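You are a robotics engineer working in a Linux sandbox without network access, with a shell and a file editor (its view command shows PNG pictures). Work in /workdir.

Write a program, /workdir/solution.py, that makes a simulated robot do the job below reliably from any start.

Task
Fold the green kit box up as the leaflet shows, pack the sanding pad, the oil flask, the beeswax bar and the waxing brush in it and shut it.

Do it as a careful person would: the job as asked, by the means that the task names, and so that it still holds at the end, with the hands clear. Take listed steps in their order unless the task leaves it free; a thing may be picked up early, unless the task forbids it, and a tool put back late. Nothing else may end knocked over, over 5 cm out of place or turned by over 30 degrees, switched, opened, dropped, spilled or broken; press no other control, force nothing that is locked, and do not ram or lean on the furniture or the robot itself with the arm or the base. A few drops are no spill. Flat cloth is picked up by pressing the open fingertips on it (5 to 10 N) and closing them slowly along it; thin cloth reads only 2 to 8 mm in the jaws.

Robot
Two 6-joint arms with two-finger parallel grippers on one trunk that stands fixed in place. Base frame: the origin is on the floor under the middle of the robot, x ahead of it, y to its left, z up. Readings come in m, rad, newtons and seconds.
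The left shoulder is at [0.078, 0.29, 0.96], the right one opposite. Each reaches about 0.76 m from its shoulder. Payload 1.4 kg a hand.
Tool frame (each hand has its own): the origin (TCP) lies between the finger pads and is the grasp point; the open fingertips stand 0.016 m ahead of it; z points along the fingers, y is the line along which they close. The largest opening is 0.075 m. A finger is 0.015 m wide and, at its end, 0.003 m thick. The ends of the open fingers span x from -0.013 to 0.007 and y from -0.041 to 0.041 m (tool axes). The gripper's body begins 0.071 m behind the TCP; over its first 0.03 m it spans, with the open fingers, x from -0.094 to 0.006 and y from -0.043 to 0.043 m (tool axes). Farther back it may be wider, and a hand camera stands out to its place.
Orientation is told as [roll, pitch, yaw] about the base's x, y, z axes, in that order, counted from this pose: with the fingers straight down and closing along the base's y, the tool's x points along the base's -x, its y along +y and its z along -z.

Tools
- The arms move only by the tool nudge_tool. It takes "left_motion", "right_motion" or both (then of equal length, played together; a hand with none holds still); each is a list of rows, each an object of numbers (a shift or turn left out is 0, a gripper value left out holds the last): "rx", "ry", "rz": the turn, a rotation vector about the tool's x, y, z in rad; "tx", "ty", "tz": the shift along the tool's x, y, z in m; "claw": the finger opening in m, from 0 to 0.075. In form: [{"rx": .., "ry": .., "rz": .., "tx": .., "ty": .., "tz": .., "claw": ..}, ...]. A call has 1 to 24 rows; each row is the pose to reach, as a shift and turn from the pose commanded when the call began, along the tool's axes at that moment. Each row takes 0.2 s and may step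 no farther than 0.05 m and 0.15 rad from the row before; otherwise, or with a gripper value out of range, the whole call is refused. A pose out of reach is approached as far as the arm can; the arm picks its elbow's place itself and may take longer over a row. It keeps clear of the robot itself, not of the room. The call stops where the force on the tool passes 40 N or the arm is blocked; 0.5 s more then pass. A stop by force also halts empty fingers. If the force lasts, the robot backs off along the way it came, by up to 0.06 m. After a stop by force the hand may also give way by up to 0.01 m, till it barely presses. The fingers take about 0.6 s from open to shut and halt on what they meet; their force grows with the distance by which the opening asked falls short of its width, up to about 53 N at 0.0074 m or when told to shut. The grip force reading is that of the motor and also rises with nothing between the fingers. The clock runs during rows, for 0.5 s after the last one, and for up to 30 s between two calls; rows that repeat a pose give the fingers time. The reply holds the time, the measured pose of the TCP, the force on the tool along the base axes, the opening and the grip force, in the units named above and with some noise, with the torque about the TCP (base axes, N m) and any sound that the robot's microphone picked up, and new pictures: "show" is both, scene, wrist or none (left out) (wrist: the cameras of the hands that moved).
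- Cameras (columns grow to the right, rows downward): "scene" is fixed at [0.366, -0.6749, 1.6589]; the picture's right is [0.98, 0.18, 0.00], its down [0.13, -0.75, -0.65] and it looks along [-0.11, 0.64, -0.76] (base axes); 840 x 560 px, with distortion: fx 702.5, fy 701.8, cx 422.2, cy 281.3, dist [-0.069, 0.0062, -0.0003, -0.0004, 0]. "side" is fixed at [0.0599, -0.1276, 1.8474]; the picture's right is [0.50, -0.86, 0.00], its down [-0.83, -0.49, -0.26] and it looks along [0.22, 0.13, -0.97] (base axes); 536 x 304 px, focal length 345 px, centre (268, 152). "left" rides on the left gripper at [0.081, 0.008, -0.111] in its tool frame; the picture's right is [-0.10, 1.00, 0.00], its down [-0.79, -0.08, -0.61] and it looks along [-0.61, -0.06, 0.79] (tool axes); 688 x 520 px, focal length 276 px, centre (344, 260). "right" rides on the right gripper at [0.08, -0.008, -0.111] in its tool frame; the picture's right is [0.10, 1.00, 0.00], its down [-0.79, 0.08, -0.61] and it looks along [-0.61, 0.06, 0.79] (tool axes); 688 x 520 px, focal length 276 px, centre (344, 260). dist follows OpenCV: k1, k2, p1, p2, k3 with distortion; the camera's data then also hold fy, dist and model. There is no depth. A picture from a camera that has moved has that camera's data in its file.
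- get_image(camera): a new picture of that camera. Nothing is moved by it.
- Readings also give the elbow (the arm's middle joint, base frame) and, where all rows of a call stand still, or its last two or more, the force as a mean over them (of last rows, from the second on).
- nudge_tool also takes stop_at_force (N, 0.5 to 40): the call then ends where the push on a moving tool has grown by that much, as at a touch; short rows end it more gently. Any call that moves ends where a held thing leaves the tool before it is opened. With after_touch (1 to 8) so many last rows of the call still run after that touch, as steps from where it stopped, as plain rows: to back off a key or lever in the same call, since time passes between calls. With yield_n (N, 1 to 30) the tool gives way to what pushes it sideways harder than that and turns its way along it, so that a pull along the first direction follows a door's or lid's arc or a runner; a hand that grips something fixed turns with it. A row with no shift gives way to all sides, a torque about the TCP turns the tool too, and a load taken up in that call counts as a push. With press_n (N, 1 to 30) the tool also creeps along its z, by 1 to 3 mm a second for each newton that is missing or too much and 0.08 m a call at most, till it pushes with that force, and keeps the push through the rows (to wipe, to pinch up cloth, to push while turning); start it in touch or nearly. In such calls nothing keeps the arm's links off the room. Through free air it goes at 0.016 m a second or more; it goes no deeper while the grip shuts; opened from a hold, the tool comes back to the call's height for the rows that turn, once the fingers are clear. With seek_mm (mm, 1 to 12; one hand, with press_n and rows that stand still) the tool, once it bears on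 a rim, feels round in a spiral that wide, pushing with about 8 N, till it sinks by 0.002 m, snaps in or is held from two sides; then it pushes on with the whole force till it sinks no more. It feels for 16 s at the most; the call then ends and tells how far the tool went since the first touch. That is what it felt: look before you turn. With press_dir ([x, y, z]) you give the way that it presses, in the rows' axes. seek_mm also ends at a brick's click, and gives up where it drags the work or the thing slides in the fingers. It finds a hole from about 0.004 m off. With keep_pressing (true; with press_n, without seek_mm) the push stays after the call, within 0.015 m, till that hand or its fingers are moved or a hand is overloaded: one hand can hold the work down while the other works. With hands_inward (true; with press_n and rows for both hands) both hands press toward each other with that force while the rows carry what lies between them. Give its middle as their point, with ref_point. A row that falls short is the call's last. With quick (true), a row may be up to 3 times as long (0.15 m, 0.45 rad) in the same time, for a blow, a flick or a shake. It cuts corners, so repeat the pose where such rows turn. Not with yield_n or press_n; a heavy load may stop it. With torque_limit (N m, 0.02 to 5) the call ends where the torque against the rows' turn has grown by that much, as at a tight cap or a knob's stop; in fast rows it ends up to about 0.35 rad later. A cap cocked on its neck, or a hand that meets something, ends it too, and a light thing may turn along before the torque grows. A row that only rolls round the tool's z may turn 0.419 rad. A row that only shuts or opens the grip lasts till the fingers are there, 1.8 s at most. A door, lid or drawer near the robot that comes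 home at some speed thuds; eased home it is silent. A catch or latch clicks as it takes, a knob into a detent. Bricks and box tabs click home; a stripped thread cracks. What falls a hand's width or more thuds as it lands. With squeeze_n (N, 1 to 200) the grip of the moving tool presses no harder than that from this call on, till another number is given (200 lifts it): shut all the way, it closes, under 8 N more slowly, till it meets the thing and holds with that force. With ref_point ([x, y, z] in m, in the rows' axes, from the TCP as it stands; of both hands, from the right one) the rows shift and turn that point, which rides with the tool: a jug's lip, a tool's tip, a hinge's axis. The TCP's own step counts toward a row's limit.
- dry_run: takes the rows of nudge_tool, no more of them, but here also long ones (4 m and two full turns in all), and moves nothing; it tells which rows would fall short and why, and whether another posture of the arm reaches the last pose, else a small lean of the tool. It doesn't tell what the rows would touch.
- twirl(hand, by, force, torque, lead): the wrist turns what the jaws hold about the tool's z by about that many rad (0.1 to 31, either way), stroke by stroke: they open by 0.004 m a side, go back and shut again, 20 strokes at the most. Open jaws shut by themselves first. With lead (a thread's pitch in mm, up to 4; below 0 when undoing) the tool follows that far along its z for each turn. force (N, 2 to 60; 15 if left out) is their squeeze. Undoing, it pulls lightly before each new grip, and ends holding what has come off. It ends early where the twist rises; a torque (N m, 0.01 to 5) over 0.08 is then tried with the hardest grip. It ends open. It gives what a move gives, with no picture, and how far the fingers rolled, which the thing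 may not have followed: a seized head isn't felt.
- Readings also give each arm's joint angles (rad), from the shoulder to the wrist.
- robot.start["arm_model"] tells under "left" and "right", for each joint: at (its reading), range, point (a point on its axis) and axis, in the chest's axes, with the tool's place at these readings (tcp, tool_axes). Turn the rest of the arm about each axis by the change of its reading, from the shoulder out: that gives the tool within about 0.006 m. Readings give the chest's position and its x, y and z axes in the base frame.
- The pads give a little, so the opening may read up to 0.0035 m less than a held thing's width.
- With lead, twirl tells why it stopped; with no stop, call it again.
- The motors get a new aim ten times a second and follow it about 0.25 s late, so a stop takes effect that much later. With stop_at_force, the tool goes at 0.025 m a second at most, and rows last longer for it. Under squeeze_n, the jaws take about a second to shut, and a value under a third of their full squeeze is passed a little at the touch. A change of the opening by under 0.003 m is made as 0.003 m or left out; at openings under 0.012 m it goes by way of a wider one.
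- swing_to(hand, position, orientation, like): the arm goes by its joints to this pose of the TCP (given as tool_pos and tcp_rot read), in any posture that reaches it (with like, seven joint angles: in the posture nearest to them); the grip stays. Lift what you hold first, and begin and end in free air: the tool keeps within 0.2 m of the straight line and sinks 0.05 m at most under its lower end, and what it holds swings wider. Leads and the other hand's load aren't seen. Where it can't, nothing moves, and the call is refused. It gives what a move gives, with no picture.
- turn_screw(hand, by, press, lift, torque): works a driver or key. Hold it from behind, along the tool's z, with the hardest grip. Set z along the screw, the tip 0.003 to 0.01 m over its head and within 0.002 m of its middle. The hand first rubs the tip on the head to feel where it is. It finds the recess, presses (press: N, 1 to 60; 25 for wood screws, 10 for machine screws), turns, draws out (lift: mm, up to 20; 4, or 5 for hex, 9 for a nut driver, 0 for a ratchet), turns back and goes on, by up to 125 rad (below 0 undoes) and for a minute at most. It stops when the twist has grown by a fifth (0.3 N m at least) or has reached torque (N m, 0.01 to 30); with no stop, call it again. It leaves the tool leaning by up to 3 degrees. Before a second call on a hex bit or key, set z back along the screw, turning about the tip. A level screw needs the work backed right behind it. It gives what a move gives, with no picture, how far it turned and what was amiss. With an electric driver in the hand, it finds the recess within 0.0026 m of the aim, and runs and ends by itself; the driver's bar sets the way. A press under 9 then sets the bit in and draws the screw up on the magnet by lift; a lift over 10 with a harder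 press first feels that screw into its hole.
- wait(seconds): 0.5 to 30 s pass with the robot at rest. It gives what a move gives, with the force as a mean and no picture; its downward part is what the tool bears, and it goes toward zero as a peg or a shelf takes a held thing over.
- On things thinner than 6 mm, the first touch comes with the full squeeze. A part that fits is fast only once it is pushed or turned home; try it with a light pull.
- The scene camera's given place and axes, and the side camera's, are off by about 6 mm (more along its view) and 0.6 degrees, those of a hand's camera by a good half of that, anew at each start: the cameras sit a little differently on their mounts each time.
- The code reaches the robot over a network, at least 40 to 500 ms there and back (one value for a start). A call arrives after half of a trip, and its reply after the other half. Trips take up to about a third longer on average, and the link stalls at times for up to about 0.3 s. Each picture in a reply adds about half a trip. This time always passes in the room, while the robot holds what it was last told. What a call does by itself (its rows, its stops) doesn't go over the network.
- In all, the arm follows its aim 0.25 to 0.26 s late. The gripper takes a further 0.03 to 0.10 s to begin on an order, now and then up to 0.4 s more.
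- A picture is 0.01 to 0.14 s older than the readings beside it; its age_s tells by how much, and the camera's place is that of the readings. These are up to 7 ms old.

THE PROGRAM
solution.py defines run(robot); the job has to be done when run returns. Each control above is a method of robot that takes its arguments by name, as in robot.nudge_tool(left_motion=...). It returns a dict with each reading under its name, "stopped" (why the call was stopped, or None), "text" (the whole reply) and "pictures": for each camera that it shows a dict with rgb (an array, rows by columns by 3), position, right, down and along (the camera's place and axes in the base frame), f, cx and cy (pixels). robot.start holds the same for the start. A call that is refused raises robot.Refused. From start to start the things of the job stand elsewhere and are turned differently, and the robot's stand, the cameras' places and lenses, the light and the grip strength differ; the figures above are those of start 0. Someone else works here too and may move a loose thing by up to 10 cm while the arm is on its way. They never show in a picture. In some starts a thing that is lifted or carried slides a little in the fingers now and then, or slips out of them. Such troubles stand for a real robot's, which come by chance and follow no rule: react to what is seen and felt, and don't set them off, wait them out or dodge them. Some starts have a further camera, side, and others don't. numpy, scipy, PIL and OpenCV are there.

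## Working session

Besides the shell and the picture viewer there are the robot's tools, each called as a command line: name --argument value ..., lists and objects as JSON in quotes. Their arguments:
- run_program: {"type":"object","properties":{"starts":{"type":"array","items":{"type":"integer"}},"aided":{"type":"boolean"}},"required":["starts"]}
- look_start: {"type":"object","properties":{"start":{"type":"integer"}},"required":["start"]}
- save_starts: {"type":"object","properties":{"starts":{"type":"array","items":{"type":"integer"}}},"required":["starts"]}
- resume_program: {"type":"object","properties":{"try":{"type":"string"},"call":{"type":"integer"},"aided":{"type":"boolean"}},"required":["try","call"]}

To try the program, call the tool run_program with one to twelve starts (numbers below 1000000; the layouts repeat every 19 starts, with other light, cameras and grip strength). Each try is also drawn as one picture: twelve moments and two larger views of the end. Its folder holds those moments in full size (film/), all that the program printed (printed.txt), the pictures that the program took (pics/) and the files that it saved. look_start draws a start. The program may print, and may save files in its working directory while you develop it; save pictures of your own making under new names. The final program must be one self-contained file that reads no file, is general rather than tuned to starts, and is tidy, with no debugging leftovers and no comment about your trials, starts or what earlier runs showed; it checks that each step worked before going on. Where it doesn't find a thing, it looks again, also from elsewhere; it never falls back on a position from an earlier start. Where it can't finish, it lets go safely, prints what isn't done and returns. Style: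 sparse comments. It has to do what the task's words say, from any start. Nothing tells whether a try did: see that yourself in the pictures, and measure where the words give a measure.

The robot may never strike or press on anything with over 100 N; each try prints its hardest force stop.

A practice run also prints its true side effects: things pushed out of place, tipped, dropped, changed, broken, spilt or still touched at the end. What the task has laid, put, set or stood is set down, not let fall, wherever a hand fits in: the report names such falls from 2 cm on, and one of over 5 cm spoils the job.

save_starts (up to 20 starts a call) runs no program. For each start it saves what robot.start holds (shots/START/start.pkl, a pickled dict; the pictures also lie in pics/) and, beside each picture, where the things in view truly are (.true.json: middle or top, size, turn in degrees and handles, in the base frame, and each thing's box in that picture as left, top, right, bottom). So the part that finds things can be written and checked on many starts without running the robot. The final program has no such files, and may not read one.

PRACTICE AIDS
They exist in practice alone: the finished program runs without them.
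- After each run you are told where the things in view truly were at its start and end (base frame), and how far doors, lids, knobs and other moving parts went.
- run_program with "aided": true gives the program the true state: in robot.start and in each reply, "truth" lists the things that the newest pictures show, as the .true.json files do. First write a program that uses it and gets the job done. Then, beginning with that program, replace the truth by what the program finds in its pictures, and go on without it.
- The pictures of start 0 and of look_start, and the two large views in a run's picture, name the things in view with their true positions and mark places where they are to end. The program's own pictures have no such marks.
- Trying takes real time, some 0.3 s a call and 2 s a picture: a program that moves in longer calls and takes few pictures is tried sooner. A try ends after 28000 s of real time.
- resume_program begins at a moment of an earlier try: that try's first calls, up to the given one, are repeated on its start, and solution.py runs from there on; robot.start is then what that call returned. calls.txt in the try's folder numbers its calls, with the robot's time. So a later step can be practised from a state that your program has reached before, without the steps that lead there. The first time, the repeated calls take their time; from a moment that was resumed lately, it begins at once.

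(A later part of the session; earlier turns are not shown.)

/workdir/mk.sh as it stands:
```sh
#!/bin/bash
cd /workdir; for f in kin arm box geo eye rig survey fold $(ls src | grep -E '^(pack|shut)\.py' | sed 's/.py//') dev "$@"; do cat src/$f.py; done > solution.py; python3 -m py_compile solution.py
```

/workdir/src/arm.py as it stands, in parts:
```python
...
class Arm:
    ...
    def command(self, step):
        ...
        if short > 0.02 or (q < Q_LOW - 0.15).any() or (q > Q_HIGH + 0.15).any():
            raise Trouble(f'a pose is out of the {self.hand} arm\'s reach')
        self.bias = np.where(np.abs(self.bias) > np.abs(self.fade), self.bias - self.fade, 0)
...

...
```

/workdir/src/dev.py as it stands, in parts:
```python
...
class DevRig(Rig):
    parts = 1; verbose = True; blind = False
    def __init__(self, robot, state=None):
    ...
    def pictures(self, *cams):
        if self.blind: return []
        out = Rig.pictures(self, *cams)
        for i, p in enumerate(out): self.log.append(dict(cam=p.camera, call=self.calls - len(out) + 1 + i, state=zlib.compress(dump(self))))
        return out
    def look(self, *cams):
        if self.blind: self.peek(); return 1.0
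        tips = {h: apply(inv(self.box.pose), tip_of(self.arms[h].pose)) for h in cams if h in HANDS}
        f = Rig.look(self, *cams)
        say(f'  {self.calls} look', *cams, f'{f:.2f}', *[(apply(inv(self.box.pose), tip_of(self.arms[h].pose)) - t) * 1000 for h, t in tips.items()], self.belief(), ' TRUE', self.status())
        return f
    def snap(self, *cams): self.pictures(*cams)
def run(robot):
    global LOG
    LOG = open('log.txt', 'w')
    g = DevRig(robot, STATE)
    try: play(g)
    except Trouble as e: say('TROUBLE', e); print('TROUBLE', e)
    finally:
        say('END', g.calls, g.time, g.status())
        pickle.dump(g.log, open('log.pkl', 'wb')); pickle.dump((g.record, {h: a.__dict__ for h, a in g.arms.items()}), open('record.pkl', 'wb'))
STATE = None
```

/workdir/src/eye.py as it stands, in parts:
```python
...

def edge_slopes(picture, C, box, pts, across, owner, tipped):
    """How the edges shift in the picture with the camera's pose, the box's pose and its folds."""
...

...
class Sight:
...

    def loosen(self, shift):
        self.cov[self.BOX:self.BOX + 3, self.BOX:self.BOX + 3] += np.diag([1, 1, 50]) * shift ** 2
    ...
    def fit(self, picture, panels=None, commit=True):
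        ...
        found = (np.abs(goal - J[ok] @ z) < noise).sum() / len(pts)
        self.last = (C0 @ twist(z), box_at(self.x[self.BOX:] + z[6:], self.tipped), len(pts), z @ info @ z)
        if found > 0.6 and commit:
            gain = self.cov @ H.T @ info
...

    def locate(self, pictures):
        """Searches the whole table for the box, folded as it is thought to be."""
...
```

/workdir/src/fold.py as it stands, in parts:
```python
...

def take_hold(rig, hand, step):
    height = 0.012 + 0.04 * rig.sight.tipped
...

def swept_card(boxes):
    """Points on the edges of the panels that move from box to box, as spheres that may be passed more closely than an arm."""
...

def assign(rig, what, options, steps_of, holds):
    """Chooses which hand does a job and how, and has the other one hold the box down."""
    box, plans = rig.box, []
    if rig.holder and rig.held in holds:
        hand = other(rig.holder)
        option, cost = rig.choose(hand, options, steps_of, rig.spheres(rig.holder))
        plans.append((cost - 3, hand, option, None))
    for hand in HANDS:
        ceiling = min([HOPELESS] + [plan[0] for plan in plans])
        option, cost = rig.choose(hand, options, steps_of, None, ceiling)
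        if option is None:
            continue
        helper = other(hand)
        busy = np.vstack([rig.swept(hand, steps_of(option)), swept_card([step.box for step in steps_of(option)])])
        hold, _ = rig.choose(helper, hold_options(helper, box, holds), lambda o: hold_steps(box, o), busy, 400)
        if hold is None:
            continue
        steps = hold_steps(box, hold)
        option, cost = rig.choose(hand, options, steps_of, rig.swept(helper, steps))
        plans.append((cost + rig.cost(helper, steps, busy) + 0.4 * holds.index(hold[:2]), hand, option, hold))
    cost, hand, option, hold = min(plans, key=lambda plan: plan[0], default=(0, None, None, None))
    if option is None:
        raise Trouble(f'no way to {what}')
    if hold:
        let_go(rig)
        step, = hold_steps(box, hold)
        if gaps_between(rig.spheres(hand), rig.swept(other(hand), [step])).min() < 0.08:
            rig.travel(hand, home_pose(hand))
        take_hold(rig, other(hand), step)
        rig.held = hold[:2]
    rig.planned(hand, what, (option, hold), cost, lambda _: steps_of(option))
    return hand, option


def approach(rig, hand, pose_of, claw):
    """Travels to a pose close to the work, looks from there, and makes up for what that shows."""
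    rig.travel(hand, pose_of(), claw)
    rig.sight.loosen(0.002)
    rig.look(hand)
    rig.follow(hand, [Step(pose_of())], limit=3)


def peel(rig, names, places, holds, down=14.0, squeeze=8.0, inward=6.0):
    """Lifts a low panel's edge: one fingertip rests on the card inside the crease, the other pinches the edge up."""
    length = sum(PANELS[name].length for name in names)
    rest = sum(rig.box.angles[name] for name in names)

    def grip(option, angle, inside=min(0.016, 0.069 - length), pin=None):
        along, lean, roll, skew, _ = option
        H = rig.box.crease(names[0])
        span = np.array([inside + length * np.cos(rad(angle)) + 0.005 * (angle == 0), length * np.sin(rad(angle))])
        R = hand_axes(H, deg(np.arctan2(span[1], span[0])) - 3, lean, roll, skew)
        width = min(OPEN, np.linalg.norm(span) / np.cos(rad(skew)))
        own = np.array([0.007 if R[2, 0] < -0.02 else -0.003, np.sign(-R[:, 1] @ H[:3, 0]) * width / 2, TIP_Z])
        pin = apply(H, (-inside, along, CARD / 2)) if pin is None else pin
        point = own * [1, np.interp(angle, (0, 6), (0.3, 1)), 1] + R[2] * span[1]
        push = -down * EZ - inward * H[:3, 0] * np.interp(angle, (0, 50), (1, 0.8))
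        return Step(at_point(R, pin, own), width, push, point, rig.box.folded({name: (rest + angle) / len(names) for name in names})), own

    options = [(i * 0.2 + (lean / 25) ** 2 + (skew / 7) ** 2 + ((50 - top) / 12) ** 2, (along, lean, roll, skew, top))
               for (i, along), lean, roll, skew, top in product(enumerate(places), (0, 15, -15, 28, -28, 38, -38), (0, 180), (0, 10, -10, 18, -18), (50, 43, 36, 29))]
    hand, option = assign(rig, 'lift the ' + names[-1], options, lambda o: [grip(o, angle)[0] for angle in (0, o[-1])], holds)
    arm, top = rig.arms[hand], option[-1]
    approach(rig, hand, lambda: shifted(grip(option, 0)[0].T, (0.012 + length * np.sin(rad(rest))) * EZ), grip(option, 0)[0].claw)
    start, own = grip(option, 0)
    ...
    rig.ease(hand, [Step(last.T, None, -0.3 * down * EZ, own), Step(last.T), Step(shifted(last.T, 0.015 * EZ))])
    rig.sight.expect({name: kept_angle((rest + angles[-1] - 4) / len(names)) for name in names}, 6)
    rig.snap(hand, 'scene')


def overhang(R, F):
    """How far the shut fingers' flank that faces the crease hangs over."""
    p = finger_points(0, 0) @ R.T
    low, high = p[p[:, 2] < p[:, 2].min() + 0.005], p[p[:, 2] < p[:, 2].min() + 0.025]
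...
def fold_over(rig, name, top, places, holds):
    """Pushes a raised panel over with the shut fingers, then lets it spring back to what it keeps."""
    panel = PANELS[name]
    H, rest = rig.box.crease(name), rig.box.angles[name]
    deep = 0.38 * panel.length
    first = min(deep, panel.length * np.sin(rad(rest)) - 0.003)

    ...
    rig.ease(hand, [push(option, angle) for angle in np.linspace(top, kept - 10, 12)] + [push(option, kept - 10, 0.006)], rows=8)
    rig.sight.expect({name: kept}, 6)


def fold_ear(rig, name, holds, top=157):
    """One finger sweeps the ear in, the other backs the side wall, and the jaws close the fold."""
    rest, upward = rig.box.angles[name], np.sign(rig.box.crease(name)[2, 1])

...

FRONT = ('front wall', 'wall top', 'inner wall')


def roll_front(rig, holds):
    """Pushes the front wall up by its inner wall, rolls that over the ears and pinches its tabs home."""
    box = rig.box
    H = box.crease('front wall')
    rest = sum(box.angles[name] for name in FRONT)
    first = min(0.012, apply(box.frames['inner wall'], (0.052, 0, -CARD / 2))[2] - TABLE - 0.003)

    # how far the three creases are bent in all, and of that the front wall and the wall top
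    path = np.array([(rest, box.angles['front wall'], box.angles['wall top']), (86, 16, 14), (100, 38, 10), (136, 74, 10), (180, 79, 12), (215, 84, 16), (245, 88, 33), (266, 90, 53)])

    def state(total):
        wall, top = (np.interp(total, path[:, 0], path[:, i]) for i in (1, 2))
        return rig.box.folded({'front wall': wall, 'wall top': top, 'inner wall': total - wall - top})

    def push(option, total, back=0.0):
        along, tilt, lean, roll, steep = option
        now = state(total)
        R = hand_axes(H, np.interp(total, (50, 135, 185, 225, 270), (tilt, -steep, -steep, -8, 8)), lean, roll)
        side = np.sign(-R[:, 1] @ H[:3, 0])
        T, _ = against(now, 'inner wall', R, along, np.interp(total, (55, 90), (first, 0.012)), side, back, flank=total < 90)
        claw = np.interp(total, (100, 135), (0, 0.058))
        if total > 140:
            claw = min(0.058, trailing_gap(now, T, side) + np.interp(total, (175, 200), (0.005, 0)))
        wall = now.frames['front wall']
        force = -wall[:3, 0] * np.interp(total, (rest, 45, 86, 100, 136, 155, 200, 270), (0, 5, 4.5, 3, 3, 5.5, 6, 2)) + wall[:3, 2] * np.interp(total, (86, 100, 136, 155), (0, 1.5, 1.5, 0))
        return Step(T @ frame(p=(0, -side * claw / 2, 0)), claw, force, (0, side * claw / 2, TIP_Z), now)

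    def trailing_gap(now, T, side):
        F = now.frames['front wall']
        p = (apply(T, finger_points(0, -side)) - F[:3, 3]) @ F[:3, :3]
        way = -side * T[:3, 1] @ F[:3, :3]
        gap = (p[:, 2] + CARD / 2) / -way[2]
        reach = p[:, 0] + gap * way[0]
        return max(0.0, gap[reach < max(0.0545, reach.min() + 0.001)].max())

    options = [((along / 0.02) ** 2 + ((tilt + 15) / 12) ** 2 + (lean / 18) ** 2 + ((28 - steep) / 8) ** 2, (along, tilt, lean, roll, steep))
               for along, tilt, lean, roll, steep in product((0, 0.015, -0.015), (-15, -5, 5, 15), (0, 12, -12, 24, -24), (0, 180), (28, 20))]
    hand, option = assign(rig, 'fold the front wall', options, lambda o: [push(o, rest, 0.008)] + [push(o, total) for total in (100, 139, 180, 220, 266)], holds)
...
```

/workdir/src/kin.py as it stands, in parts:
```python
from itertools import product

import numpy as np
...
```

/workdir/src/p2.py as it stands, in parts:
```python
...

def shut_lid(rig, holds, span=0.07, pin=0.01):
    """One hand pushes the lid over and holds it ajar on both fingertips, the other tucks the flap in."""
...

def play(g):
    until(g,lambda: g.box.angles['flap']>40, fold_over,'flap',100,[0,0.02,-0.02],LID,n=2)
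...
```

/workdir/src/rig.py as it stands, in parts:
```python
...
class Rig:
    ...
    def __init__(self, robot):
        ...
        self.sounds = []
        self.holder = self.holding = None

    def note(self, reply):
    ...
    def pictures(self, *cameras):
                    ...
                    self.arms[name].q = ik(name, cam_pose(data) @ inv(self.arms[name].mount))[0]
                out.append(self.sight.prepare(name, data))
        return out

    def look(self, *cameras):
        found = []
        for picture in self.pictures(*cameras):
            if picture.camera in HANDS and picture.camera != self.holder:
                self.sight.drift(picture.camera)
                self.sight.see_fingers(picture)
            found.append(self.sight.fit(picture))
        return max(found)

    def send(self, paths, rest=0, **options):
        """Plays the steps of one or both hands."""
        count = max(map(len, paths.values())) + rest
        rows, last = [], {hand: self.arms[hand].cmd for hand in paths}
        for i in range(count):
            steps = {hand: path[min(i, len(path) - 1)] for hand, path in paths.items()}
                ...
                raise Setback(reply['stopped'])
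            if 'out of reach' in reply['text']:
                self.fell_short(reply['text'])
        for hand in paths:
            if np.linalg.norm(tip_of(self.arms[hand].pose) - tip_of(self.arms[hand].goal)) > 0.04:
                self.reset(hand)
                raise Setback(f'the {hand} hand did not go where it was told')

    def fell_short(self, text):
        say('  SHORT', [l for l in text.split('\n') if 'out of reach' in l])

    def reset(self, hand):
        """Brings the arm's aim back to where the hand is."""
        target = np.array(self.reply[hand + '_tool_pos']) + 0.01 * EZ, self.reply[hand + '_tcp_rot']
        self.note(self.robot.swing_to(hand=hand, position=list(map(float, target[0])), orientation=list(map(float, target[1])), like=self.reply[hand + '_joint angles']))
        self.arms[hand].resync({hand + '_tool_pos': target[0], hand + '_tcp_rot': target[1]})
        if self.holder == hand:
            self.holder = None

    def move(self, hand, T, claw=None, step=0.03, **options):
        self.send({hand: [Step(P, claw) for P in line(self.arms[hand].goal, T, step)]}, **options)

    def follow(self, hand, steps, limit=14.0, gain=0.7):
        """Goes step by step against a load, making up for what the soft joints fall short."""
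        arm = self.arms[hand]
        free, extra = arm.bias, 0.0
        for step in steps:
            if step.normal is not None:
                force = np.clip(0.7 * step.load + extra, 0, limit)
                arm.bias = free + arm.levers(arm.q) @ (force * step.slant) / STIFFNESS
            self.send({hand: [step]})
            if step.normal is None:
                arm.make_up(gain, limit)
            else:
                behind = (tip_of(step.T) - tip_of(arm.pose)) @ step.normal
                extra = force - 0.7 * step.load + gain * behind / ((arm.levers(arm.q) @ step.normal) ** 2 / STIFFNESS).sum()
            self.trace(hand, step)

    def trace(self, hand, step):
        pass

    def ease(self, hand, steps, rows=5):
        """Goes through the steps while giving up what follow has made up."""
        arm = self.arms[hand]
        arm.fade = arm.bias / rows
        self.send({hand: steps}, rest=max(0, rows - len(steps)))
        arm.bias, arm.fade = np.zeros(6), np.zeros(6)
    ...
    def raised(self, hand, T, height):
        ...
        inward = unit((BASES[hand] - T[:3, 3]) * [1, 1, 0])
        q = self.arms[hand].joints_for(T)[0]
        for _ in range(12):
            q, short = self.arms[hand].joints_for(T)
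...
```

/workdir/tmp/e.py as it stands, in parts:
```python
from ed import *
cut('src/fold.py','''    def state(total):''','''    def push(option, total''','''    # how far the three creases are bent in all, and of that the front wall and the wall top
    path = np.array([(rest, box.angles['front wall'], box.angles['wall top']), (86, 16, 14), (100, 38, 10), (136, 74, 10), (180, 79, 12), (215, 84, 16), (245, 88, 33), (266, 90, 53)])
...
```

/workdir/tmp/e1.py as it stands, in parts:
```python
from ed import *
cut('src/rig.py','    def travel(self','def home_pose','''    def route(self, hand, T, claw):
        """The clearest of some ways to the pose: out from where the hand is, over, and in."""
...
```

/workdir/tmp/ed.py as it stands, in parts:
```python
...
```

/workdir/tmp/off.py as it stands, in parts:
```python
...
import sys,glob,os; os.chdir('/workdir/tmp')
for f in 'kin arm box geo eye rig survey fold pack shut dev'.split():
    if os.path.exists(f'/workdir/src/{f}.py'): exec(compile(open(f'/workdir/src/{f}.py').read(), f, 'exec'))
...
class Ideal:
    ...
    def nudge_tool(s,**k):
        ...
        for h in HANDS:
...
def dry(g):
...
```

```bash
cd /workdir/tmp; python3 - <<'E'
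from ed import *
# ---- kin
sub('src/kin.py',"from itertools import product\n","import re\nfrom itertools import product\n")
sub('src/arm.py',"raise Trouble(f'a pose","raise Setback(f'a pose")
# ---- eye
sub('src/eye.py',"def edge_slopes(",'''def support(picture, box):
    """By how much the picture bears out a box of this shape."""
    C = box.pose @ picture.view
    pts, uv, across, _ = visible_edges(picture, C, box)
    spread = 0.7 + 0.0015 * picture.focal[0] / ((pts - C[:3, 3]) @ C[:3, 2])
    miss = find_edges(picture, uv, across, 2 * spread + 1)
    return (np.nan_to_num(np.exp(-0.5 * (miss / spread) ** 2)) - 0.35).sum()


def edge_slopes(''')
sub('src/eye.py',"        self.last = (C0 @ twist(z), box_at(self.x[self.BOX:] + z[6:], self.tipped), len(pts), z @ info @ z)\n",
"        picture.view = inv(box_at(self.x[self.BOX:] + z[6:], self.tipped).pose) @ C0 @ twist(z)\n")
sub('src/eye.py',"    def locate(self, pictures):",'''    def settle(self, pictures, guesses):
        """Takes up the guess at some folds that the pictures bear out best; gives all the guesses' scores, or None if the box is lost."""
        still = [name for name in NAMES if not set(lineage(name)) & set(guesses[0])]
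        pictures = [picture for picture in pictures if self.fit(picture, still, commit=False) > 0.6]
        if not pictures:
            return None
        box = self.box
        scores = np.array([sum(support(picture, box.folded(guess)) for picture in pictures)
                           - min(2.0, sum(abs(angle - box.angles[name]) for name, angle in guess.items()) / 15) for guess in guesses])
        self.expect(guesses[scores.argmax()], 2.5)
        for picture in pictures:
            self.fit(picture)
        return scores

    def locate(self, pictures):''')
sub('src/eye.py',"    def loosen(self, shift):",'''    def doubt(self, names, by):
        i = [self.BOX + 2 + NAMES.index(name) for name in names]
        self.cov[i, i] += by ** 2

    def loosen(self, shift):''')
# ---- rig
cut('src/rig.py',"            if 'out of reach' in reply['text']:","        for hand in paths:\n            if np.linalg.norm(tip_of",'''            short = re.search(r'(\\w+) hand out of reach.*?row (\\d+).*?short by ([\\d.]+) m and ([\\d.]+) rad', reply['text'])
            if short:
                end = k + int(short[2]) - 1
                for hand in paths:
                    A, B = rows[end - 1][hand][0] if end else first[hand], rows[end][hand][0]
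                    whole = np.linalg.norm(B[:3, 3] - A[:3, 3]) + 0.2 * np.linalg.norm(logm(A[:3, :3].T @ B[:3, :3]))
                    self.arms[hand].cmd = between(B, A, min(1.0, (float(short[3]) + 0.2 * float(short[4])) / (whole + 1e-9)) * (hand == short[1]))
                raise Setback(f'the {short[1]} hand fell short of a pose')
''')
sub('src/rig.py',"        rows, last = [], {hand: self.arms[hand].cmd for hand in paths}\n","        rows, first = [], {hand: self.arms[hand].cmd for hand in paths}\n        last = first\n")
sub('src/rig.py',"                self.reset(hand)\n                raise Setback(f'the {hand} hand did not","                raise Setback(f'the {hand} hand did not")
cut('src/rig.py',"    def fell_short(self","    def move(self",'''    def reset(self, hand):
        """Gives the arm's aim anew, as a pose in the room."""
        position, turned = self.reply[hand + '_tool_pos'], self.reply[hand + '_tcp_rot']
        try:
            reply = self.robot.swing_to(hand=hand, position=list(position), orientation=list(turned), like=list(self.reply[hand + '_joint angles']))
        except self.robot.Refused:
            return
        for name in HANDS if reply['stopped'] else [hand]:
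            self.arms[name].resync(reply if reply['stopped'] else self.reply)
        self.note(reply)

    def withdraw(self, hand, by=0.04, claw=None):
        """Draws the hand up and back."""
        T = self.arms[hand].goal
        way = unit(EZ - T[:3, 2])
        self.send({hand: [Step(self.raised(hand, shifted(T, d * way), 0), claw) for d in np.arange(1, 4) * by / 3]})

    def clear(self):
        """Takes both hands away from the work, whatever they were at."""
        order = sorted(HANDS, key=lambda hand: hand == self.holder)
        self.holder, self.carrying, self.sight.tipped = None, None, False
        for hand in order:
            arm = self.arms[hand]
            arm.bias, arm.fade, arm.aim = np.zeros(6), np.zeros(6), arm.q
            with suppress(Setback):
                self.send({hand: [Step(arm.goal, arm.width + 0.012 if arm.width > 0.002 else None)]}, rest=2, squeeze_n=200)
                self.withdraw(hand, 0.06)
        for hand in order:
            for _ in range(3):
                with suppress(Setback):
                    self.reset(hand)
                    self.travel(hand, home_pose(hand))
                    break

''')
sub('src/kin.py',"import re\n","import re\nfrom contextlib import suppress\n")
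sub('src/rig.py',"        self.holder = self.holding = None\n","        self.holder = self.holding = self.held = None\n        self.tries = 0\n        self.dice = np.random.default_rng(0)\n")
sub('src/rig.py',"        return max(found)\n","        return max(found)\n")
# raised: never leave the reach
sub('src/rig.py',"        q = self.arms[hand].joints_for(T)[0]\n        for _ in range(12):","        for _ in range(12):")
E
sed -n '/def raised/,/def route/p' ../src/rig.py
```

```text
    def raised(self, hand, T, height):
        """The pose lifted till the fingertips are that high over the table, drawn in as far as the reach needs."""
        T = shifted(T, EZ * max(0, TABLE + height - apply(T, (0, 0, TIP_Z))[2]))
        inward = unit((BASES[hand] - T[:3, 3]) * [1, 1, 0])
        for _ in range(12):
            q, short = self.arms[hand].joints_for(T)
            if short < -0.01:
                break
            T = shifted(T, 0.01 * inward)
        return self.arms[hand].true_pose(np.clip(q, Q_LOW + 0.04, Q_HIGH - 0.04), np.zeros(6))

    def route(self, hand, T, claw):
```

```bash
cd /workdir/tmp; python3 - <<'E'
from ed import *
cut('src/eye.py',"    def settle(self","    def locate(self",'''    def settle(self, pictures, choices):
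        """Of each choice of guesses at some folds, takes up the one that the pictures bear out best. False if they don't show the box."""
        doubtful = {name for guesses in choices for name in guesses[0]}
        still = [name for name in NAMES if not doubtful & set(lineage(name))]
        pictures = [picture for picture in pictures if self.fit(picture, still, commit=False) > 0.6]
        for guesses in choices if pictures else ():
            box = self.box
            self.scores = [sum(support(picture, box.folded(guess)) for picture in pictures)
                           - min(2.0, sum(abs(angle - box.angles[name]) for name, angle in guess.items()) / 15) for guess in guesses]
            self.expect(guesses[np.argmax(self.scores)], 2.5)
        for picture in pictures:
            self.fit(picture)
        return bool(pictures)

''')
cut('src/rig.py',"    def look(self","    def send(self",'''    def look(self, *cameras):
        """Brings the estimate up to date; False if the box isn't seen where it should be."""
        return max(self.sight.fit(picture) for picture in self.pictures(*cameras)) > 0.6

''')
sub('src/rig.py',"""                out.append(self.sight.prepare(name, data))
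""","""                out.append(self.sight.prepare(name, data))
                if name in HANDS and name != self.holder:
                    self.sight.drift(name)
                    self.sight.see_fingers(out[-1])
""")
sub('src/rig.py',"        self.holder, self.carrying, self.sight.tipped = None, None, False\n","        self.holder, self.carrying, self.sight.tipped = None, None, False\n")
# ---- fold
cut('src/fold.py',"def take_hold(","def swept_card(",'''def approach(rig, hand, pose_of, claw):
    """Travels to a pose close to the work, looks from there, and makes up for what that shows."""
    rig.travel(hand, pose_of(), claw)
    rig.sight.loosen(0.002)
    if not rig.look(hand) and not rig.look('scene', 'side'):
        raise Setback('the box is not where it was')
    rig.follow(hand, [Step(pose_of())], limit=3)


def take_hold(rig, hand, hold):
    def step(tipped=False):
        rig.sight.tipped = tipped
        return hold_steps(rig.box, hold)[0]

    approach(rig, hand, lambda: shifted(step().T, 0.012 * EZ), 0.0)
    above, last = step().T, step(hold[0] == 'lid')
    down = [Step(T) for T in line(shifted(above, 0.006 * EZ), last.T, 0.007)]
    rig.ease(hand, down + [Step(last.T, 0.0, last.push * part, last.point) for part in (0.2, 0.5, 0.8, 1, 1)])
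    rig.holder, rig.holding, rig.held = hand, last, hold[:2]


def let_go(rig):
    hand, step, tipped = rig.holder, rig.holding, rig.sight.tipped
    rig.holder, rig.sight.tipped = None, False
    if hand:
        rig.send({hand: [Step(step.T, 0.0, step.push * part, step.point) for part in (0.6, 0.3, 0)]})
        rig.withdraw(hand, 0.03 + 0.025 * tipped)


''')
cut('src/fold.py',"def assign(","def peel(",'''def assign(rig, what, options, steps_of, holds):
    """Chooses which hand does a job and how, and has the other one hold the box down. Each new try varies the choice."""
    rig.sight.tipped = holds[0][0] == 'lid'
    box, plans = rig.box, []
    options = [(dislike + rig.tries * rig.dice.random(), option) for dislike, option in options]
    if rig.holder and rig.held in holds:
        hand = other(rig.holder)
        option, cost = rig.choose(hand, options, steps_of, rig.spheres(rig.holder))
        if option is not None and gaps_between(rig.spheres(rig.holder), swept_card([step.box for step in steps_of(option)])).min() > 0.012:
            plans.append((cost - 3, hand, option, None))
    for hand in HANDS:
        option, cost = rig.choose(hand, options, steps_of, None, min([HOPELESS] + [plan[0] for plan in plans]))
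        if option is None:
            continue
        helper, card = other(hand), swept_card([step.box for step in steps_of(option)])
        busy = np.vstack([rig.swept(hand, steps_of(option)), card])
        hold, _ = rig.choose(helper, hold_options(helper, box, holds), lambda o: hold_steps(box, o), busy, 400)
        if hold is None:
            continue
        steps = hold_steps(box, hold)
        option, cost = rig.choose(hand, options, steps_of, rig.swept(helper, steps))
        if option is not None:
            plans.append((cost + rig.cost(helper, steps, card) + 0.4 * holds.index(hold[:2]), hand, option, hold))
    if not plans:
        raise Trouble(f'no way to {what}')
    cost, hand, option, hold = min(plans, key=lambda plan: plan[0])
    if hold:
        rig.sight.tipped = bool(rig.holder) and rig.held[0] == 'lid'
        let_go(rig)
        if gaps_between(rig.spheres(hand), rig.swept(other(hand), hold_steps(box, hold))).min() < 0.08:
            rig.travel(hand, home_pose(hand))
        take_hold(rig, other(hand), hold)
    rig.planned(hand, what, (option, hold), cost, lambda _: steps_of(option))
    return hand, option


''')
sub('src/fold.py',"    rig.snap(hand, 'scene')\n\n\ndef overhang","\n\ndef overhang")
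sub('src/fold.py',"    panel = PANELS[name]\n    H, rest = rig.box.crease(name), rig.box.angles[name]\n","    panel = PANELS[name]\n    rig.sight.tipped = holds[0][0] == 'lid'\n    H, rest = rig.box.crease(name), rig.box.angles[name]\n")
sub('src/fold.py',"    rig.sight.expect({name: kept}, 6)\n\n\ndef fold_ear","    rig.sight.expect({name: kept}, 6)\n    rig.withdraw(hand)\n\n\ndef fold_ear")
sub('src/fold.py',"    rig.sight.expect({name: kept}, 6)\n\n\nFRONT","    rig.sight.expect({name: kept}, 6)\n    rig.sight.doubt([PANELS[name].parent], 3)\n    rig.withdraw(hand, 0.05)\n\n\nFRONT")
cut('src/fold.py',"FRONT = (",None,'''FRONT = ('front wall', 'wall top', 'inner wall')
LOCKED = {'front wall': 90, 'wall top': 85, 'inner wall': 95, 'left side': 89, 'right side': 89, 'left front ear': 90, 'right front ear': 90}
HEEL = np.array([-0.085, 0, -0.071])


def astride(rig, option, height, claw, down=0.0):
    """The jaws round the end of the double wall, the hand leaning so far that its heel lies on the wall's top."""
    lean, roll = option
    H, box = rig.box.crease('front wall'), rig.box.folded(LOCKED)
    ahead = hand_axes(H, 0, 0, roll)[:, 0]
    T = at_point(tool(-EZ, x=ahead) @ turn(EY, lean), apply(H, (-0.004, 0, height)) + 0.066 * ahead)
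    return Step(T, claw, -down * EZ - 2 * H[:3, 0], HEEL, box.folded(dict.fromkeys(FRONT, 0)))


def roll_front(rig, holds):
    """Pushes the front wall up by its inner wall, and rolls that over the ears."""
    box = rig.box
    H = box.crease('front wall')
    rest = sum(box.angles[name] for name in FRONT)
    first = min(0.012, apply(box.frames['inner wall'], (0.052, 0, -CARD / 2))[2] - TABLE - 0.003)
    # how far the three creases are bent in all, and of that the front wall and the wall top
    path = np.array([(rest, box.angles['front wall'], box.angles['wall top'])]
                    + [row for row in ((72, 14, 12), (144, 82, 14), (160, 88, 21), (200, 90, 44), (270, 90, 90)) if row[0] > rest + 10])

    def state(total):
        wall, top = (np.interp(total, path[:, 0], path[:, i]) for i in (1, 2))
        return rig.box.folded({'front wall': wall, 'wall top': top, 'inner wall': total - wall - top})

    def push(option, total, back=0.0):
        along, tilt, lean, roll, steep, _ = option
        now = state(total)
        R = hand_axes(H, np.interp(total, (50, 135, 185, 225, 270), (tilt, -steep, -steep, -8, 8)), lean, roll)
        side = np.sign(-R[:, 1] @ H[:3, 0])
        T, _ = against(now, 'inner wall', R, along, np.interp(total, (55, 90), (first, 0.012)), side, back, flank=total < 90)
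        claw = np.interp(total, (100, 135), (0, 0.058))
        if total > 140:
            claw = min(0.058, trailing_gap(now, T, side) + np.interp(total, (175, 200), (0.005, 0)))
        force = -now.frames['front wall'][:3, 0] * np.interp(total - max(0, rest - 20), (rest, 45, 200, 270), (0, 5.5, 5.5, 1)) * (back <= 0)
        return Step(T @ frame(p=(0, -side * claw / 2, 0)), claw, force, (0, side * claw / 2, TIP_Z), now)

    def trailing_gap(now, T, side):
        F = now.frames['front wall']
        p = (apply(T, finger_points(0, -side)) - F[:3, 3]) @ F[:3, :3]
        way = -side * T[:3, 1] @ F[:3, :3]
        gap = (p[:, 2] + CARD / 2) / -way[2]
        reach = p[:, 0] + gap * way[0]
        return max(0.0, gap[reach < max(0.0545, reach.min() + 0.001)].max())

    def steps_of(option):
        rolling = [push(option, rest, 0.008)] + [push(option, total) for total in (100, 139, 180, 220, 266) if total > rest]
        return rolling + [astride(rig, (option[-1], option[3]), 0.01, 0.012, 20)]

    options = [((along / 0.02) ** 2 + ((tilt + 15) / 12) ** 2 + (lean / 18) ** 2 + ((28 - steep) / 8) ** 2 + (22 - heel) / 2, (along, tilt, lean, roll, steep, heel))
               for along, tilt, lean, roll, steep, heel in product((0, 0.015, -0.015), (-15, -5, 5, 15), (0, 12, -12, 24, -24), (0, 180), (28, 20), (22, 19))]
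    hand, option = assign(rig, 'fold the front wall', options, steps_of, holds)
    approach(rig, hand, lambda: shifted(push(option, rest, 0.008).T, 0.008 * EZ), push(option, rest).claw)
    rig.follow(hand, [Step(push(option, rest, 0.006).T)] * 2, limit=3)
    totals = np.linspace(270, rest, int((270 - rest) / 9) + 2)[::-1]
    rig.follow(hand, [push(option, total, -0.002 * (total < 45)) for total in totals], limit=6)
    rig.send({hand: [Step(push(option, 270).T, 0.0)]}, rest=4, squeeze_n=40)
    rig.trace(hand, push(option, 270))
    rig.mark('rolled')
    seat_tabs(rig, hand, (option[-1], option[3]))


def seat_tabs(rig, hand, option):
    """Presses the wall's top down with the heel of the hand while the jaws pinch the tabs into their slots."""
    arm = rig.arms[hand]

    def pressing(claw, down, rise=0.0):
        return astride(rig, option, apply(inv(rig.box.crease('front wall')), tip_of(arm.pose))[2] + rise, claw, down)

    arm.bias, rig.sounds = np.zeros(6), []
    rig.send({hand: [Step(T, 0.022) for T in line(arm.pose, astride(rig, option, 0.02, 0).T, 0.01, 0.06)]}, rest=1, squeeze_n=200)
    rig.follow(hand, [astride(rig, option, 0.018, 0.016), astride(rig, option, 0.016, 0.012)], limit=4)
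    for downs in ((5, 10, 15, 19, 22, 25), (18, 25), (18, 25)):
        for down in downs:
            rig.send({hand: [pressing(0.012, down)]}, rest=1)
            rig.trace(hand, pressing(0.012, down))
        rig.send({hand: [pressing(0.0, 24)]}, rest=2)
        rig.trace(hand, pressing(0.0, 24))
        rig.send({hand: [pressing(0.016, 24)]}, rest=2)
        rig.trace(hand, pressing(0.016, 24))
        if 'click' in rig.sounds:
            break
    rig.ease(hand, [pressing(0.03, down) for down in (24, 16, 8, 0)] + [pressing(0.03, 0, 0.01)])
    rig.sight.expect(LOCKED, 1)
    rig.travel(hand, home_pose(hand))


def raise_back(rig, holds):
    """Takes the flap loosely between the jaws, stands the back wall up by it, and lays the lid back again."""
    rest = rig.box.angles['flap']

    def held(option, angle):
        along, first, last, end, flip = option
        now = rig.box.folded({'back wall': angle, 'lid': np.interp(angle, (0, 20), (0, 4)), 'flap': np.interp(angle, (0, 30, 90), (max(rest, 36), 25, end))})
        F = now.frames['flap']
        R = tool(F[:3, :3] @ turn(EZ, np.interp(angle, (20, 85), (first, last))) @ -EX, y=flip * F[:3, 2])
        return Step(at_point(R, apply(F, (0.024, along, 0)), (0.002, 0, TIP_Z)), 0.006, box=now)

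    def under(option, back):
        R, H = held(option, 0).T[:3, :3], rig.box.crease('flap')
        edge = PANELS['flap'].length * np.cos(rad(rest))
        return Step(at_point(R, apply(H, (edge - 0.014 + back, option[0], 0.003)), (0.002, -np.sign(R[2, 1]) * 0.012, TIP_Z)), 0.024, box=rig.box)

    options = [((first / 30) ** 2 + ((last - first) / 50) ** 2 + (along / 0.06) ** 2 + ((15 - end) / 30) ** 2, (along, first, last, end, flip))
               for along, first, last, end, flip in product((0, 0.03, -0.03, 0.05, -0.05), (0, 15, -15, 30, -30, 45, -45), range(-60, 61, 15), (15, 0, -15), (1, -1))]
    hand, option = assign(rig, 'raise the back wall', options, lambda o: [under(o, 0.025), under(o, 0)] + [held(o, angle) for angle in (10, 45, 70, 90)], holds)
    approach(rig, hand, lambda: shifted(under(option, 0.025).T, 0.01 * EZ), 0.024)
    rig.follow(hand, [under(option, back) for back in (0.022, 0.012, 0.0, 0.0)], limit=3)
    rig.send({hand: [Step(shifted(under(option, 0).T, 0.008 * EZ), 0.012), held(option, 3)]}, rest=1)
    rig.trace(hand, held(option, 3))
    for start, end in ((3, 60), (60, 94), (94, 20), (20, 0)):
        rig.send({hand: [held(option, angle) for angle in np.linspace(start, end, abs(end - start) // 5 + 2)[1:]]})
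        rig.trace(hand, held(option, end))
    rig.ease(hand, [held(option, angle) for angle in np.linspace(0, 20, 6)])
    rig.send({hand: [Step(held(option, 20).T @ frame(p=-back * EZ), 0.03) for back in (0, 0, 0.015, 0.03, 0.045)]})
    rig.sight.expect({'back wall': 18, 'lid': 0, 'flap': 18}, 4)
''')
E
cat > ../src/job.py <<'E'


# ---------------------------------------------------------------- the job
ON_BASE = [('base', spot) for spot in ((0, -0.03), (0, 0.03), (0, -0.05), (0, 0.05), (0, 0), (0.04, 0), (-0.04, 0))]
ON_LID = [('lid', spot) for spot in ((0.02, 0), (0, 0), (0.02, 0.03), (0.02, -0.03), (0.05, 0), (-0.015, 0))]
ON_RIM = [('wall top', (0.0035, along)) for along in (0, 0.04, -0.04, 0.07, -0.07)]
ALL_CAMERAS = ('scene', 'side') + HANDS


def any_angle(name, top=130):
    return [{name: angle} for angle in range(-12, top, 3)]


def inspect(rig, choices):
    """Measures some folds; where the box is not seen at its place, it is sought anew."""
    for _ in range(3):
        rig.sight.loosen(0.002)
        if rig.sight.settle(rig.pictures(*ALL_CAMERAS), choices):
            rig.checked(choices)
            return
        rig.clear()
        find_box(rig, rig.pictures(*ALL_CAMERAS))
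    raise Trouble('the box is not to be seen')


def persist(rig, what, done, action, choices, tries=6):
    """Repeats an action till the pictures show that it has worked."""
    for rig.tries in range(tries):
        if done():
            return
        try:
            action()
        except Setback as why:
            say('SETBACK', why)
            rig.clear()
        inspect(rig, choices)
    if not done():
        raise Trouble(f'could not {what}')


def fold_panel(rig, name, top, enough, places, holds):
    def action():
        if rig.box.angles[name] < 9:
            peel(rig, [name], places, holds)
        else:
            fold_over(rig, name, top, places, holds)
    persist(rig, 'fold the ' + name, lambda: rig.box.angles[name] > enough, action, [any_angle(name)], 8)


def far_first(rig, part):
    return sorted((f'left {part}', f'right {part}'), key=lambda name: -rig.box.frames[name][0, 3])


def fold_sides(rig):
    for name in far_first(rig, 'side'):
        fold_panel(rig, name, 155, 71, [0, 0.03, -0.03, 0.055, -0.055], ON_BASE)


def fold_ears(rig, end):
    for name in far_first(rig, end + ' ear')[::-1]:
        persist(rig, 'fold the ' + name, lambda: rig.box.angles[name] > 76, lambda: fold_ear(rig, name, ON_BASE), [any_angle(name)], 4)


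def fold_front(rig):
    def total():
        return sum(rig.box.angles[name] for name in FRONT)
    persist(rig, 'lift the inner wall', lambda: total() > 9, lambda: peel(rig, FRONT[1:], [0, 0.012, -0.012], ON_BASE), [any_angle('inner wall', 50)])
    rig.mark('peeled')
    shapes = [dict(zip(FRONT, angles)) for angles in product((0, 15, 30, 45, 60, 75, 90), (0, 20, 45, 85), (15, 35, 55, 75, 95, 112))]
    persist(rig, 'fold the front wall', lambda: total() > 262, lambda: roll_front(rig, ON_BASE), [shapes], 3)


def fold_back(rig):
    def action():
        if rig.box.angles['flap'] < 9:
            peel(rig, ['flap'], [0, 0.03, -0.03, 0.05, -0.05], ON_BASE)
        else:
            raise_back(rig, ON_BASE)
    persist(rig, 'raise the back wall', lambda: rig.box.angles['back wall'] > 9, action, [any_angle('back wall', 60), any_angle('flap', 60)])


def fold_lid(rig):
    for name in far_first(rig, 'wing'):
        fold_panel(rig, name, 168, 84, [0, 0.015, -0.015], ON_LID)
    rig.mark('wings')
    fold_panel(rig, 'flap', 100, 42, [0, 0.02, -0.02, 0.045, -0.045], ON_LID)
    let_go(rig)
    for hand in HANDS:
        rig.travel(hand, home_pose(hand))
    inspect(rig, [any_angle('back wall', 60)])


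def get_ready(rig):
    pictures = [rig.sight.prepare(name, data) for name, data in rig.robot.start['pictures'].items()]
    find_box(rig, pictures)
    rig.leaflet = find_leaflet(rig, pictures)
    for hand in HANDS:
        rig.travel(hand, home_pose(hand))
    rig.look('scene', 'side')
    for hand in HANDS:
        calibrate(rig, hand)
        rig.travel(hand, home_pose(hand))
E
python3 - <<'E'
s=open('/workdir/src/p2.py').read()
a=s.index('def shut_lid'); b=s.index('def play')
open('/workdir/src/shut.py','w').write('\n\n# ---------------------------------------------------------------- shutting\n'+s[a:b].rstrip()+'\n')
E
cat > ../src/p1.py <<'E'

STAGES=[('cal',lambda g: g.blind or get_ready(g)),('sides',fold_sides),('frontears',lambda g:fold_ears(g,'front')),('tray',fold_front),('backears',lambda g:fold_ears(g,'back')),
        ('back',fold_back),('folded',fold_lid),('shut',lambda g:shut_lid(g,ON_RIM))]
def stages(g,first,last):
    names=[n for n,_ in STAGES]
    for n,f in STAGES[names.index(first):names.index(last)+1]: f(g); g.mark(n)
def play(g): stages(g,'cal','shut')
E
sed -i "s/(pack|shut)/(pack|shut|job)/; s/| sed 's\/.py\/\/')/| sed 's\/.py\/\/' | awk '{a[\$0]=1} END{split(\"pack shut job\",o); for(i=1;i<4;i++) if(a[o[i]]) print o[i]}')/" ../mk.sh; sed -i "s/fold pack shut dev/fold pack shut job dev/" off.py; cat ../mk.sh; ls ../shots | tr '\n' ' '; python3 -c "
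import json;d=json.load(open('/workdir/shots/3/pics/000_scene.true.json')) if 0 else 0"; ls ../shots/3 ../shots/3/pics
```

```text
#!/bin/bash
cd /workdir; for f in kin arm box geo eye rig survey fold $(ls src | grep -E '^(pack|shut|job)\.py' | sed 's/.py//' | awk '{a[$0]=1} END{split("pack shut job",o); for(i=1;i<4;i++) if(a[o[i]]) print o[i]}') dev "$@"; do cat src/$f.py; done > solution.py; python3 -m py_compile solution.py
0 1 10 11 12 13 14 15 16 17 18 2 3 4 5 6 7 8 9 ../shots/3:
pics
start.pkl

../shots/3/pics:
000_left.json
000_left.png
000_left.true.json
000_right.json
000_right.png
000_right.true.json
000_scene.json
000_scene.png
000_scene.true.json
000_side.json
000_side.png
000_side.true.json
```

```bash
cd /workdir/tmp; python3 - <<'E'
from ed import *
cut('src/dev.py',"    def look(self, *cams):","    def snap(",'''    def look(self, *cams):
        tips = {h: apply(inv(self.box.pose), tip_of(self.arms[h].pose)) for h in cams if h in HANDS}
        f = max(self.sight.fit(picture) for picture in self.pictures(*cams))
        say(f'  {self.calls} look', *cams, f'{f:.2f}', *[(apply(inv(self.box.pose), tip_of(self.arms[h].pose)) - t) * 1000 for h, t in tips.items()], self.errors())
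        return f > 0.6
    def errors(self):
        if 'green kit box' not in self.things: return ''
        B = self.true_pose(); b = self.box
        return ('' if self.sight.tipped else f'pose {(b.pose[:2, 3] - B[:2, 3]) * 1000} {deg(wrap(self.sight.x[58] - np.arctan2(B[1, 0], B[0, 0]))):.1f} ') + ' '.join(f'{short(k)}:{b.angles[k]:.0f}/{v:.0f}' for k, v in self.true.items() if abs(v - b.angles[k]) > 3.5)
    def checked(self, choices):
        names = list(choices[-1][0]); sc = np.array(self.sight.scores); b = self.box
        far = np.array([max(abs(g[n] - b.angles[n]) for n in names) > 9 for g in choices[-1]])
        bad = [n for c in choices for n in c[0] if abs(self.true[n] - b.angles[n]) > 7]
        say('=>', self.calls, self.status(), f'|| margin {sc.max() - sc[far].max():.0f}', self.errors(), 'BADEST' if bad else '')
        if bad and self.help: self.sight.expect({n: self.true[n] for n in bad}, 3)
    def travel(self, h, T, claw=None):
        Rig.travel(self, h, T, claw)
        if self.travel_cost > 12: say(f'  TRAVEL {h} cost {self.travel_cost:.0f}')
''')
sub('src/dev.py',"parts = 1; verbose = True; blind = False","parts = 1; verbose = True; blind = False; help = True; tries = 0; dice = np.random.default_rng(0)")
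sub('src/dev.py',"        if self.blind: return []\n","")
E
cat >> off.py <<'E'
def fresh(n):
    """a rig at a start, with the box found"""
    f=f'/workdir/tmp/fresh_{n}.pkl'
    if os.path.exists(f): return restore(DevRig.__new__(DevRig),open(f,'rb').read())
    class R: start=pickle.load(open(f'/workdir/shots/{n}/start.pkl','rb')); Refused=Exception
    g=DevRig(R)
    P=[g.sight.prepare(c,d) for c,d in R.start['pictures'].items()]
    find_box(g,P); g.leaflet=find_leaflet(g,P)
    import json
    for p in glob.glob(f'/workdir/shots/{n}/pics/*.true.json'):
        d=json.load(open(p)); g.seen(dict(text='',truth=d if isinstance(d,list) else d['things']))
    open(f,'wb').write(dump(g)); return g
E
cat > cover.py <<'E'
exec(open('/workdir/tmp/off.py').read()); exec(open('/workdir/src/p1.py').read())
def inspect(rig,choices): pass
out=[]
def say(*a):
    s=' '.join(map(str,a)); log.write(s+'\n')
    m=re.match(r'([lr]) (.*?) \(.*cost (-?[\d.]+)',s)
    if m: out.append(m[1].upper()+('^' if 'lift' in m[2] else '')+''.join(w[0] for w in m[2].split()[2:] or [m[2]])+(f':{float(m[3]):.0f}' if float(m[3])>7 else ''))
    if 'TRAVEL' in s: out.append('T'+s.split()[-1])
    if 'SETBACK' in s: out.append('[SB]')
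first,last=sys.argv[1].split('-')
for n in map(int,sys.argv[2:]):
    log=open(f'/workdir/tmp/cov_{n}.txt','w'); out.clear(); t=time.time()
    names=[a for a,_ in STAGES]
    g=fresh(n) if first=='sides' else restore(DevRig.__new__(DevRig),open(f'/workdir/tmp/cov_{n}_{names[names.index(first)-1]}.pkl','rb').read())
    dry(g); g.verbose=False; g.blind=True; g.held_state=lambda:None; g.errors=lambda:''; g.reply=g.robot.reply()
    def mark(name):
        keep={k:g.__dict__.pop(k) for k in list(g.__dict__) if callable(g.__dict__[k])}
        open(f'/workdir/tmp/cov_{n}_{name}.pkl','wb').write(dump(g)); g.__dict__.update(keep)
    g.mark=mark; g.peek=lambda:None
    try:
        if first=='sides':
            for h in HANDS: g.travel(h,home_pose(h))
        stages(g,first,last)
    except Trouble as e: out.append('!! '+str(e))
    print(n,f'{time.time()-t:.0f}s',' '.join(out),flush=True)
E
cat > cov.sh <<'E'
#!/bin/bash
cd /workdir/tmp; export OMP_NUM_THREADS=1 OPENBLAS_NUM_THREADS=1; r=$1; shift
echo ${@:-0 1 2 3 4 5 6 7 8 9 10 11 12 13 14 15 16 17 18} | xargs -n1 -P2 python3 cover.py $r 2>&1 | sort -n -s
E
chmod +x cov.sh; sed -i 's/    def wait(s,\*\*k): return s.reply()/    def wait(s,**k): return s.reply()\n    def swing_to(s,**k): return s.reply()/; s/h+._grip_force.:0,/h+"_grip_force":0,h+"_joint angles":[0]*7,/' off.py; time ./cov.sh sides-shut 15 0
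```

```text
0 64s R^ls:8 R^ls R^ls R^ls R^ls Lls R^rs R^rs Rrs Lrfe Llfe L^iw L^iw L^iw L^iw L^iw L^iw !! could not lift the inner wall
15 21s R^ls R^ls R^ls R^ls Rls R^rs R^rs Rrs Lrfe Llfe L^iw L^iw L^iw L^iw L^iw L^iw !! could not lift the inner wall
real	1m5.785s
user	1m14.838s
sys	0m0.360s
```

```bash
cd /workdir/tmp; python3 - <<'E'
from ed import *
sub('src/fold.py',"rig.sight.expect({name: kept_angle((rest + angles[-1] - 4) / len(names)) for name in names}, 6)","rig.sight.expect({names[-1]: kept_angle(rest + angles[-1] - 4)}, 6)")
sub('tmp/off.py',"s.w[h]=w.get('claw',s.w[h])","s.w[h]=w.get('claw',s.w[h]) if k.get('squeeze_n',99)>20 else s.w[h]")
E
time ./cov.sh sides-shut
```

```text
Still running in the background as job /tmp/bash_jobs.1000/6c0347807e29 (pid 7888).
```

```bash
cat /tmp/bash_jobs.1000/6c0347807e29/std*
```

```text
real	11m33.411s
user	18m36.557s
sys	0m7.950s
0 115s R^ls:8 Lls R^rs Rrs Lrfe Llfe L^iw L^iw Lfw Rrbe Rlbe R^f Rbw R^lw Rlw R^rw Rrw Rf Rl:18 Lt
1 63s L^ls Lls L^rs Rrs Lrfe Llfe L^iw Lfw Rrbe Rlbe R^f Rbw R^lw:13 Rlw R^rw Rrw Rf Rl:16 Lt
2 114s R^ls Rls L^rs Lrs Lrfe Llfe L^iw Lfw Rrbe Rlbe R^f Rbw R^lw Rlw L^rw:37 Rrw:56 Rf Rl:18 Lt
3 51s L^ls Lls L^rs Lrs Lrfe Llfe L^iw Lfw Rrbe Rlbe R^f Rbw R^lw Rlw R^rw Rrw Rf Rl:15 Lt
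4 97s L^ls Lls L^rs Lrs Lrfe Llfe L^iw Lfw Rrbe Llbe:10 T31 R^f Rbw T16 L^lw:20 Llw R^rw Rrw Rf Rl:18 Lt
5 88s L^ls:12 Lls R^rs Rrs Rrfe:44 Llfe L^iw L^iw Lfw Rrbe Llbe T65 R^f Rbw L^lw:12 Llw R^rw Rrw Rf Rl:16 Lt
6 73s R^ls Rls R^rs Rrs Lrfe Llfe L^iw L^iw Lfw Lrbe T30 Rlbe R^f !! no way to raise the back wall
7 80s L^ls Lls L^rs Lrs Lrfe Llfe L^iw L^iw Lfw Lrbe:11 Rlbe R^f Rbw:23 R^lw Rlw !! no way to lift the right wing
8 50s L^ls Lls L^rs Lrs Lrfe Llfe L^iw Lfw Rrbe:9 Rlbe R^f !! no way to raise the back wall
9 38s L^ls Lls L^rs Lrs Lrfe Llfe L^iw Lfw Rrbe Rlbe R^f Rbw R^lw Rlw R^rw Rrw Rf Rl:16 Lt
10 69s R^ls Rls L^rs Lrs Lrfe Llfe L^iw L^iw Lfw Rrbe Rlbe R^f Rbw R^lw Rlw R^rw Rrw Rf Rl:15 Lt
11 60s L^ls Lls L^rs Rrs Lrfe Llfe L^iw Lfw Rrbe Llbe:23 T104 R^f Rbw !! no way to lift the left wing
12 51s L^ls Lls L^rs Lrs Lrfe Llfe L^iw Lfw Rrbe Rlbe R^f Rbw R^lw Rlw R^rw Rrw Rf Rl:18 Lt
13 43s L^ls Lls L^rs Lrs Lrfe Llfe L^iw Lfw Rrbe Rlbe R^f !! no way to raise the back wall
14 63s R^ls:9 Lls R^rs Rrs Lrfe Llfe L^iw Lfw Rrbe Rlbe R^f Rbw R^lw Rlw R^rw Rrw Rf Rl:17 Lt
15 43s R^ls Rls R^rs Rrs Lrfe Llfe L^iw Lfw Rrbe Rlbe R^f Rbw R^lw Rlw R^rw Rrw Rf Rl:15 Lt
16 68s R^ls Rls L^rs Lrs:7 Lrfe Llfe L^iw Lfw Rrbe:8 Rlbe R^f Rbw R^lw Rlw !! no way to lift the right wing
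17 55s R^rs:8 Rrs L^ls Lls Rlfe Rrfe R^iw Rfw Llbe Lrbe L^f Lbw L^rw:21 Lrw L^lw Llw Lf Ll:13 Rt
18 75s R^ls:15 Lls R^rs Rrs Lrfe Llfe L^iw L^iw Lfw Rrbe Llbe T202 R^f Rbw R^lw Rlw R^rw Rrw Rf Rl:18 Lt
```

```bash
cd /workdir; ./mk.sh p1; cd tmp; OMP_NUM_THREADS=1 python3 -m cProfile -s tottime cover.py sides-shut 9 | head -24 | cut -c1-150
```

```text
9 50s L^ls Lls L^rs Lrs Lrfe Llfe L^iw Lfw Rrbe Rlbe R^f Rbw R^lw Rlw R^rw Rrw Rf Rl:16 Lt
         18353184 function calls (18333866 primitive calls) in 51.398 seconds

   Ordered by: internal time

   ncalls  tottime  percall  cumtime  percall filename:lineno(function)
     6604    4.290    0.001    4.290    0.001 {built-in method scipy.spatial._distance_pybind.cdist_euclidean}
   347344    3.800    0.000    3.800    0.000 {Rodrigues}
     6604    3.770    0.001    8.912    0.001 geo:44(gaps_between)
   258006    3.690    0.000    5.095    0.000 _index_tricks_impl.py:344(__getitem__)
    53646    2.963    0.000    6.634    0.000 kin:58(chain)
   291325    1.851    0.000    1.851    0.000 {method 'reduce' of 'numpy.ufunc' objects}
   414757    1.329    0.000    1.800    0.000 _twodim_base_impl.py:176(eye)
     6668    1.312    0.000    3.364    0.001 box:72(gaps)
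    24133    1.284    0.000    2.186    0.000 kin:78(ik)
   249804    1.282    0.000    2.808    0.000 box:46(bend)
    12348    1.277    0.000    6.489    0.001 geo:36(arm_spheres)
    16652    1.231    0.000    4.126    0.000 box:57(__init__)
   394647    1.161    0.000    2.844    0.000 kin:31(frame)
   185849    1.103    0.000    1.103    0.000 _methods.py:98(_clip)
   164598    0.914    0.000    1.827    0.000 _linalg.py:2623(norm)
    30667    0.868    0.000    2.778    0.000 numeric.py:1556(cross)
  1075411    0.847    0.000    0.847    0.000 {built-in method numpy.array}
    24427    0.841    0.000    3.823    0.000 arm:14(gravity_torques)
```

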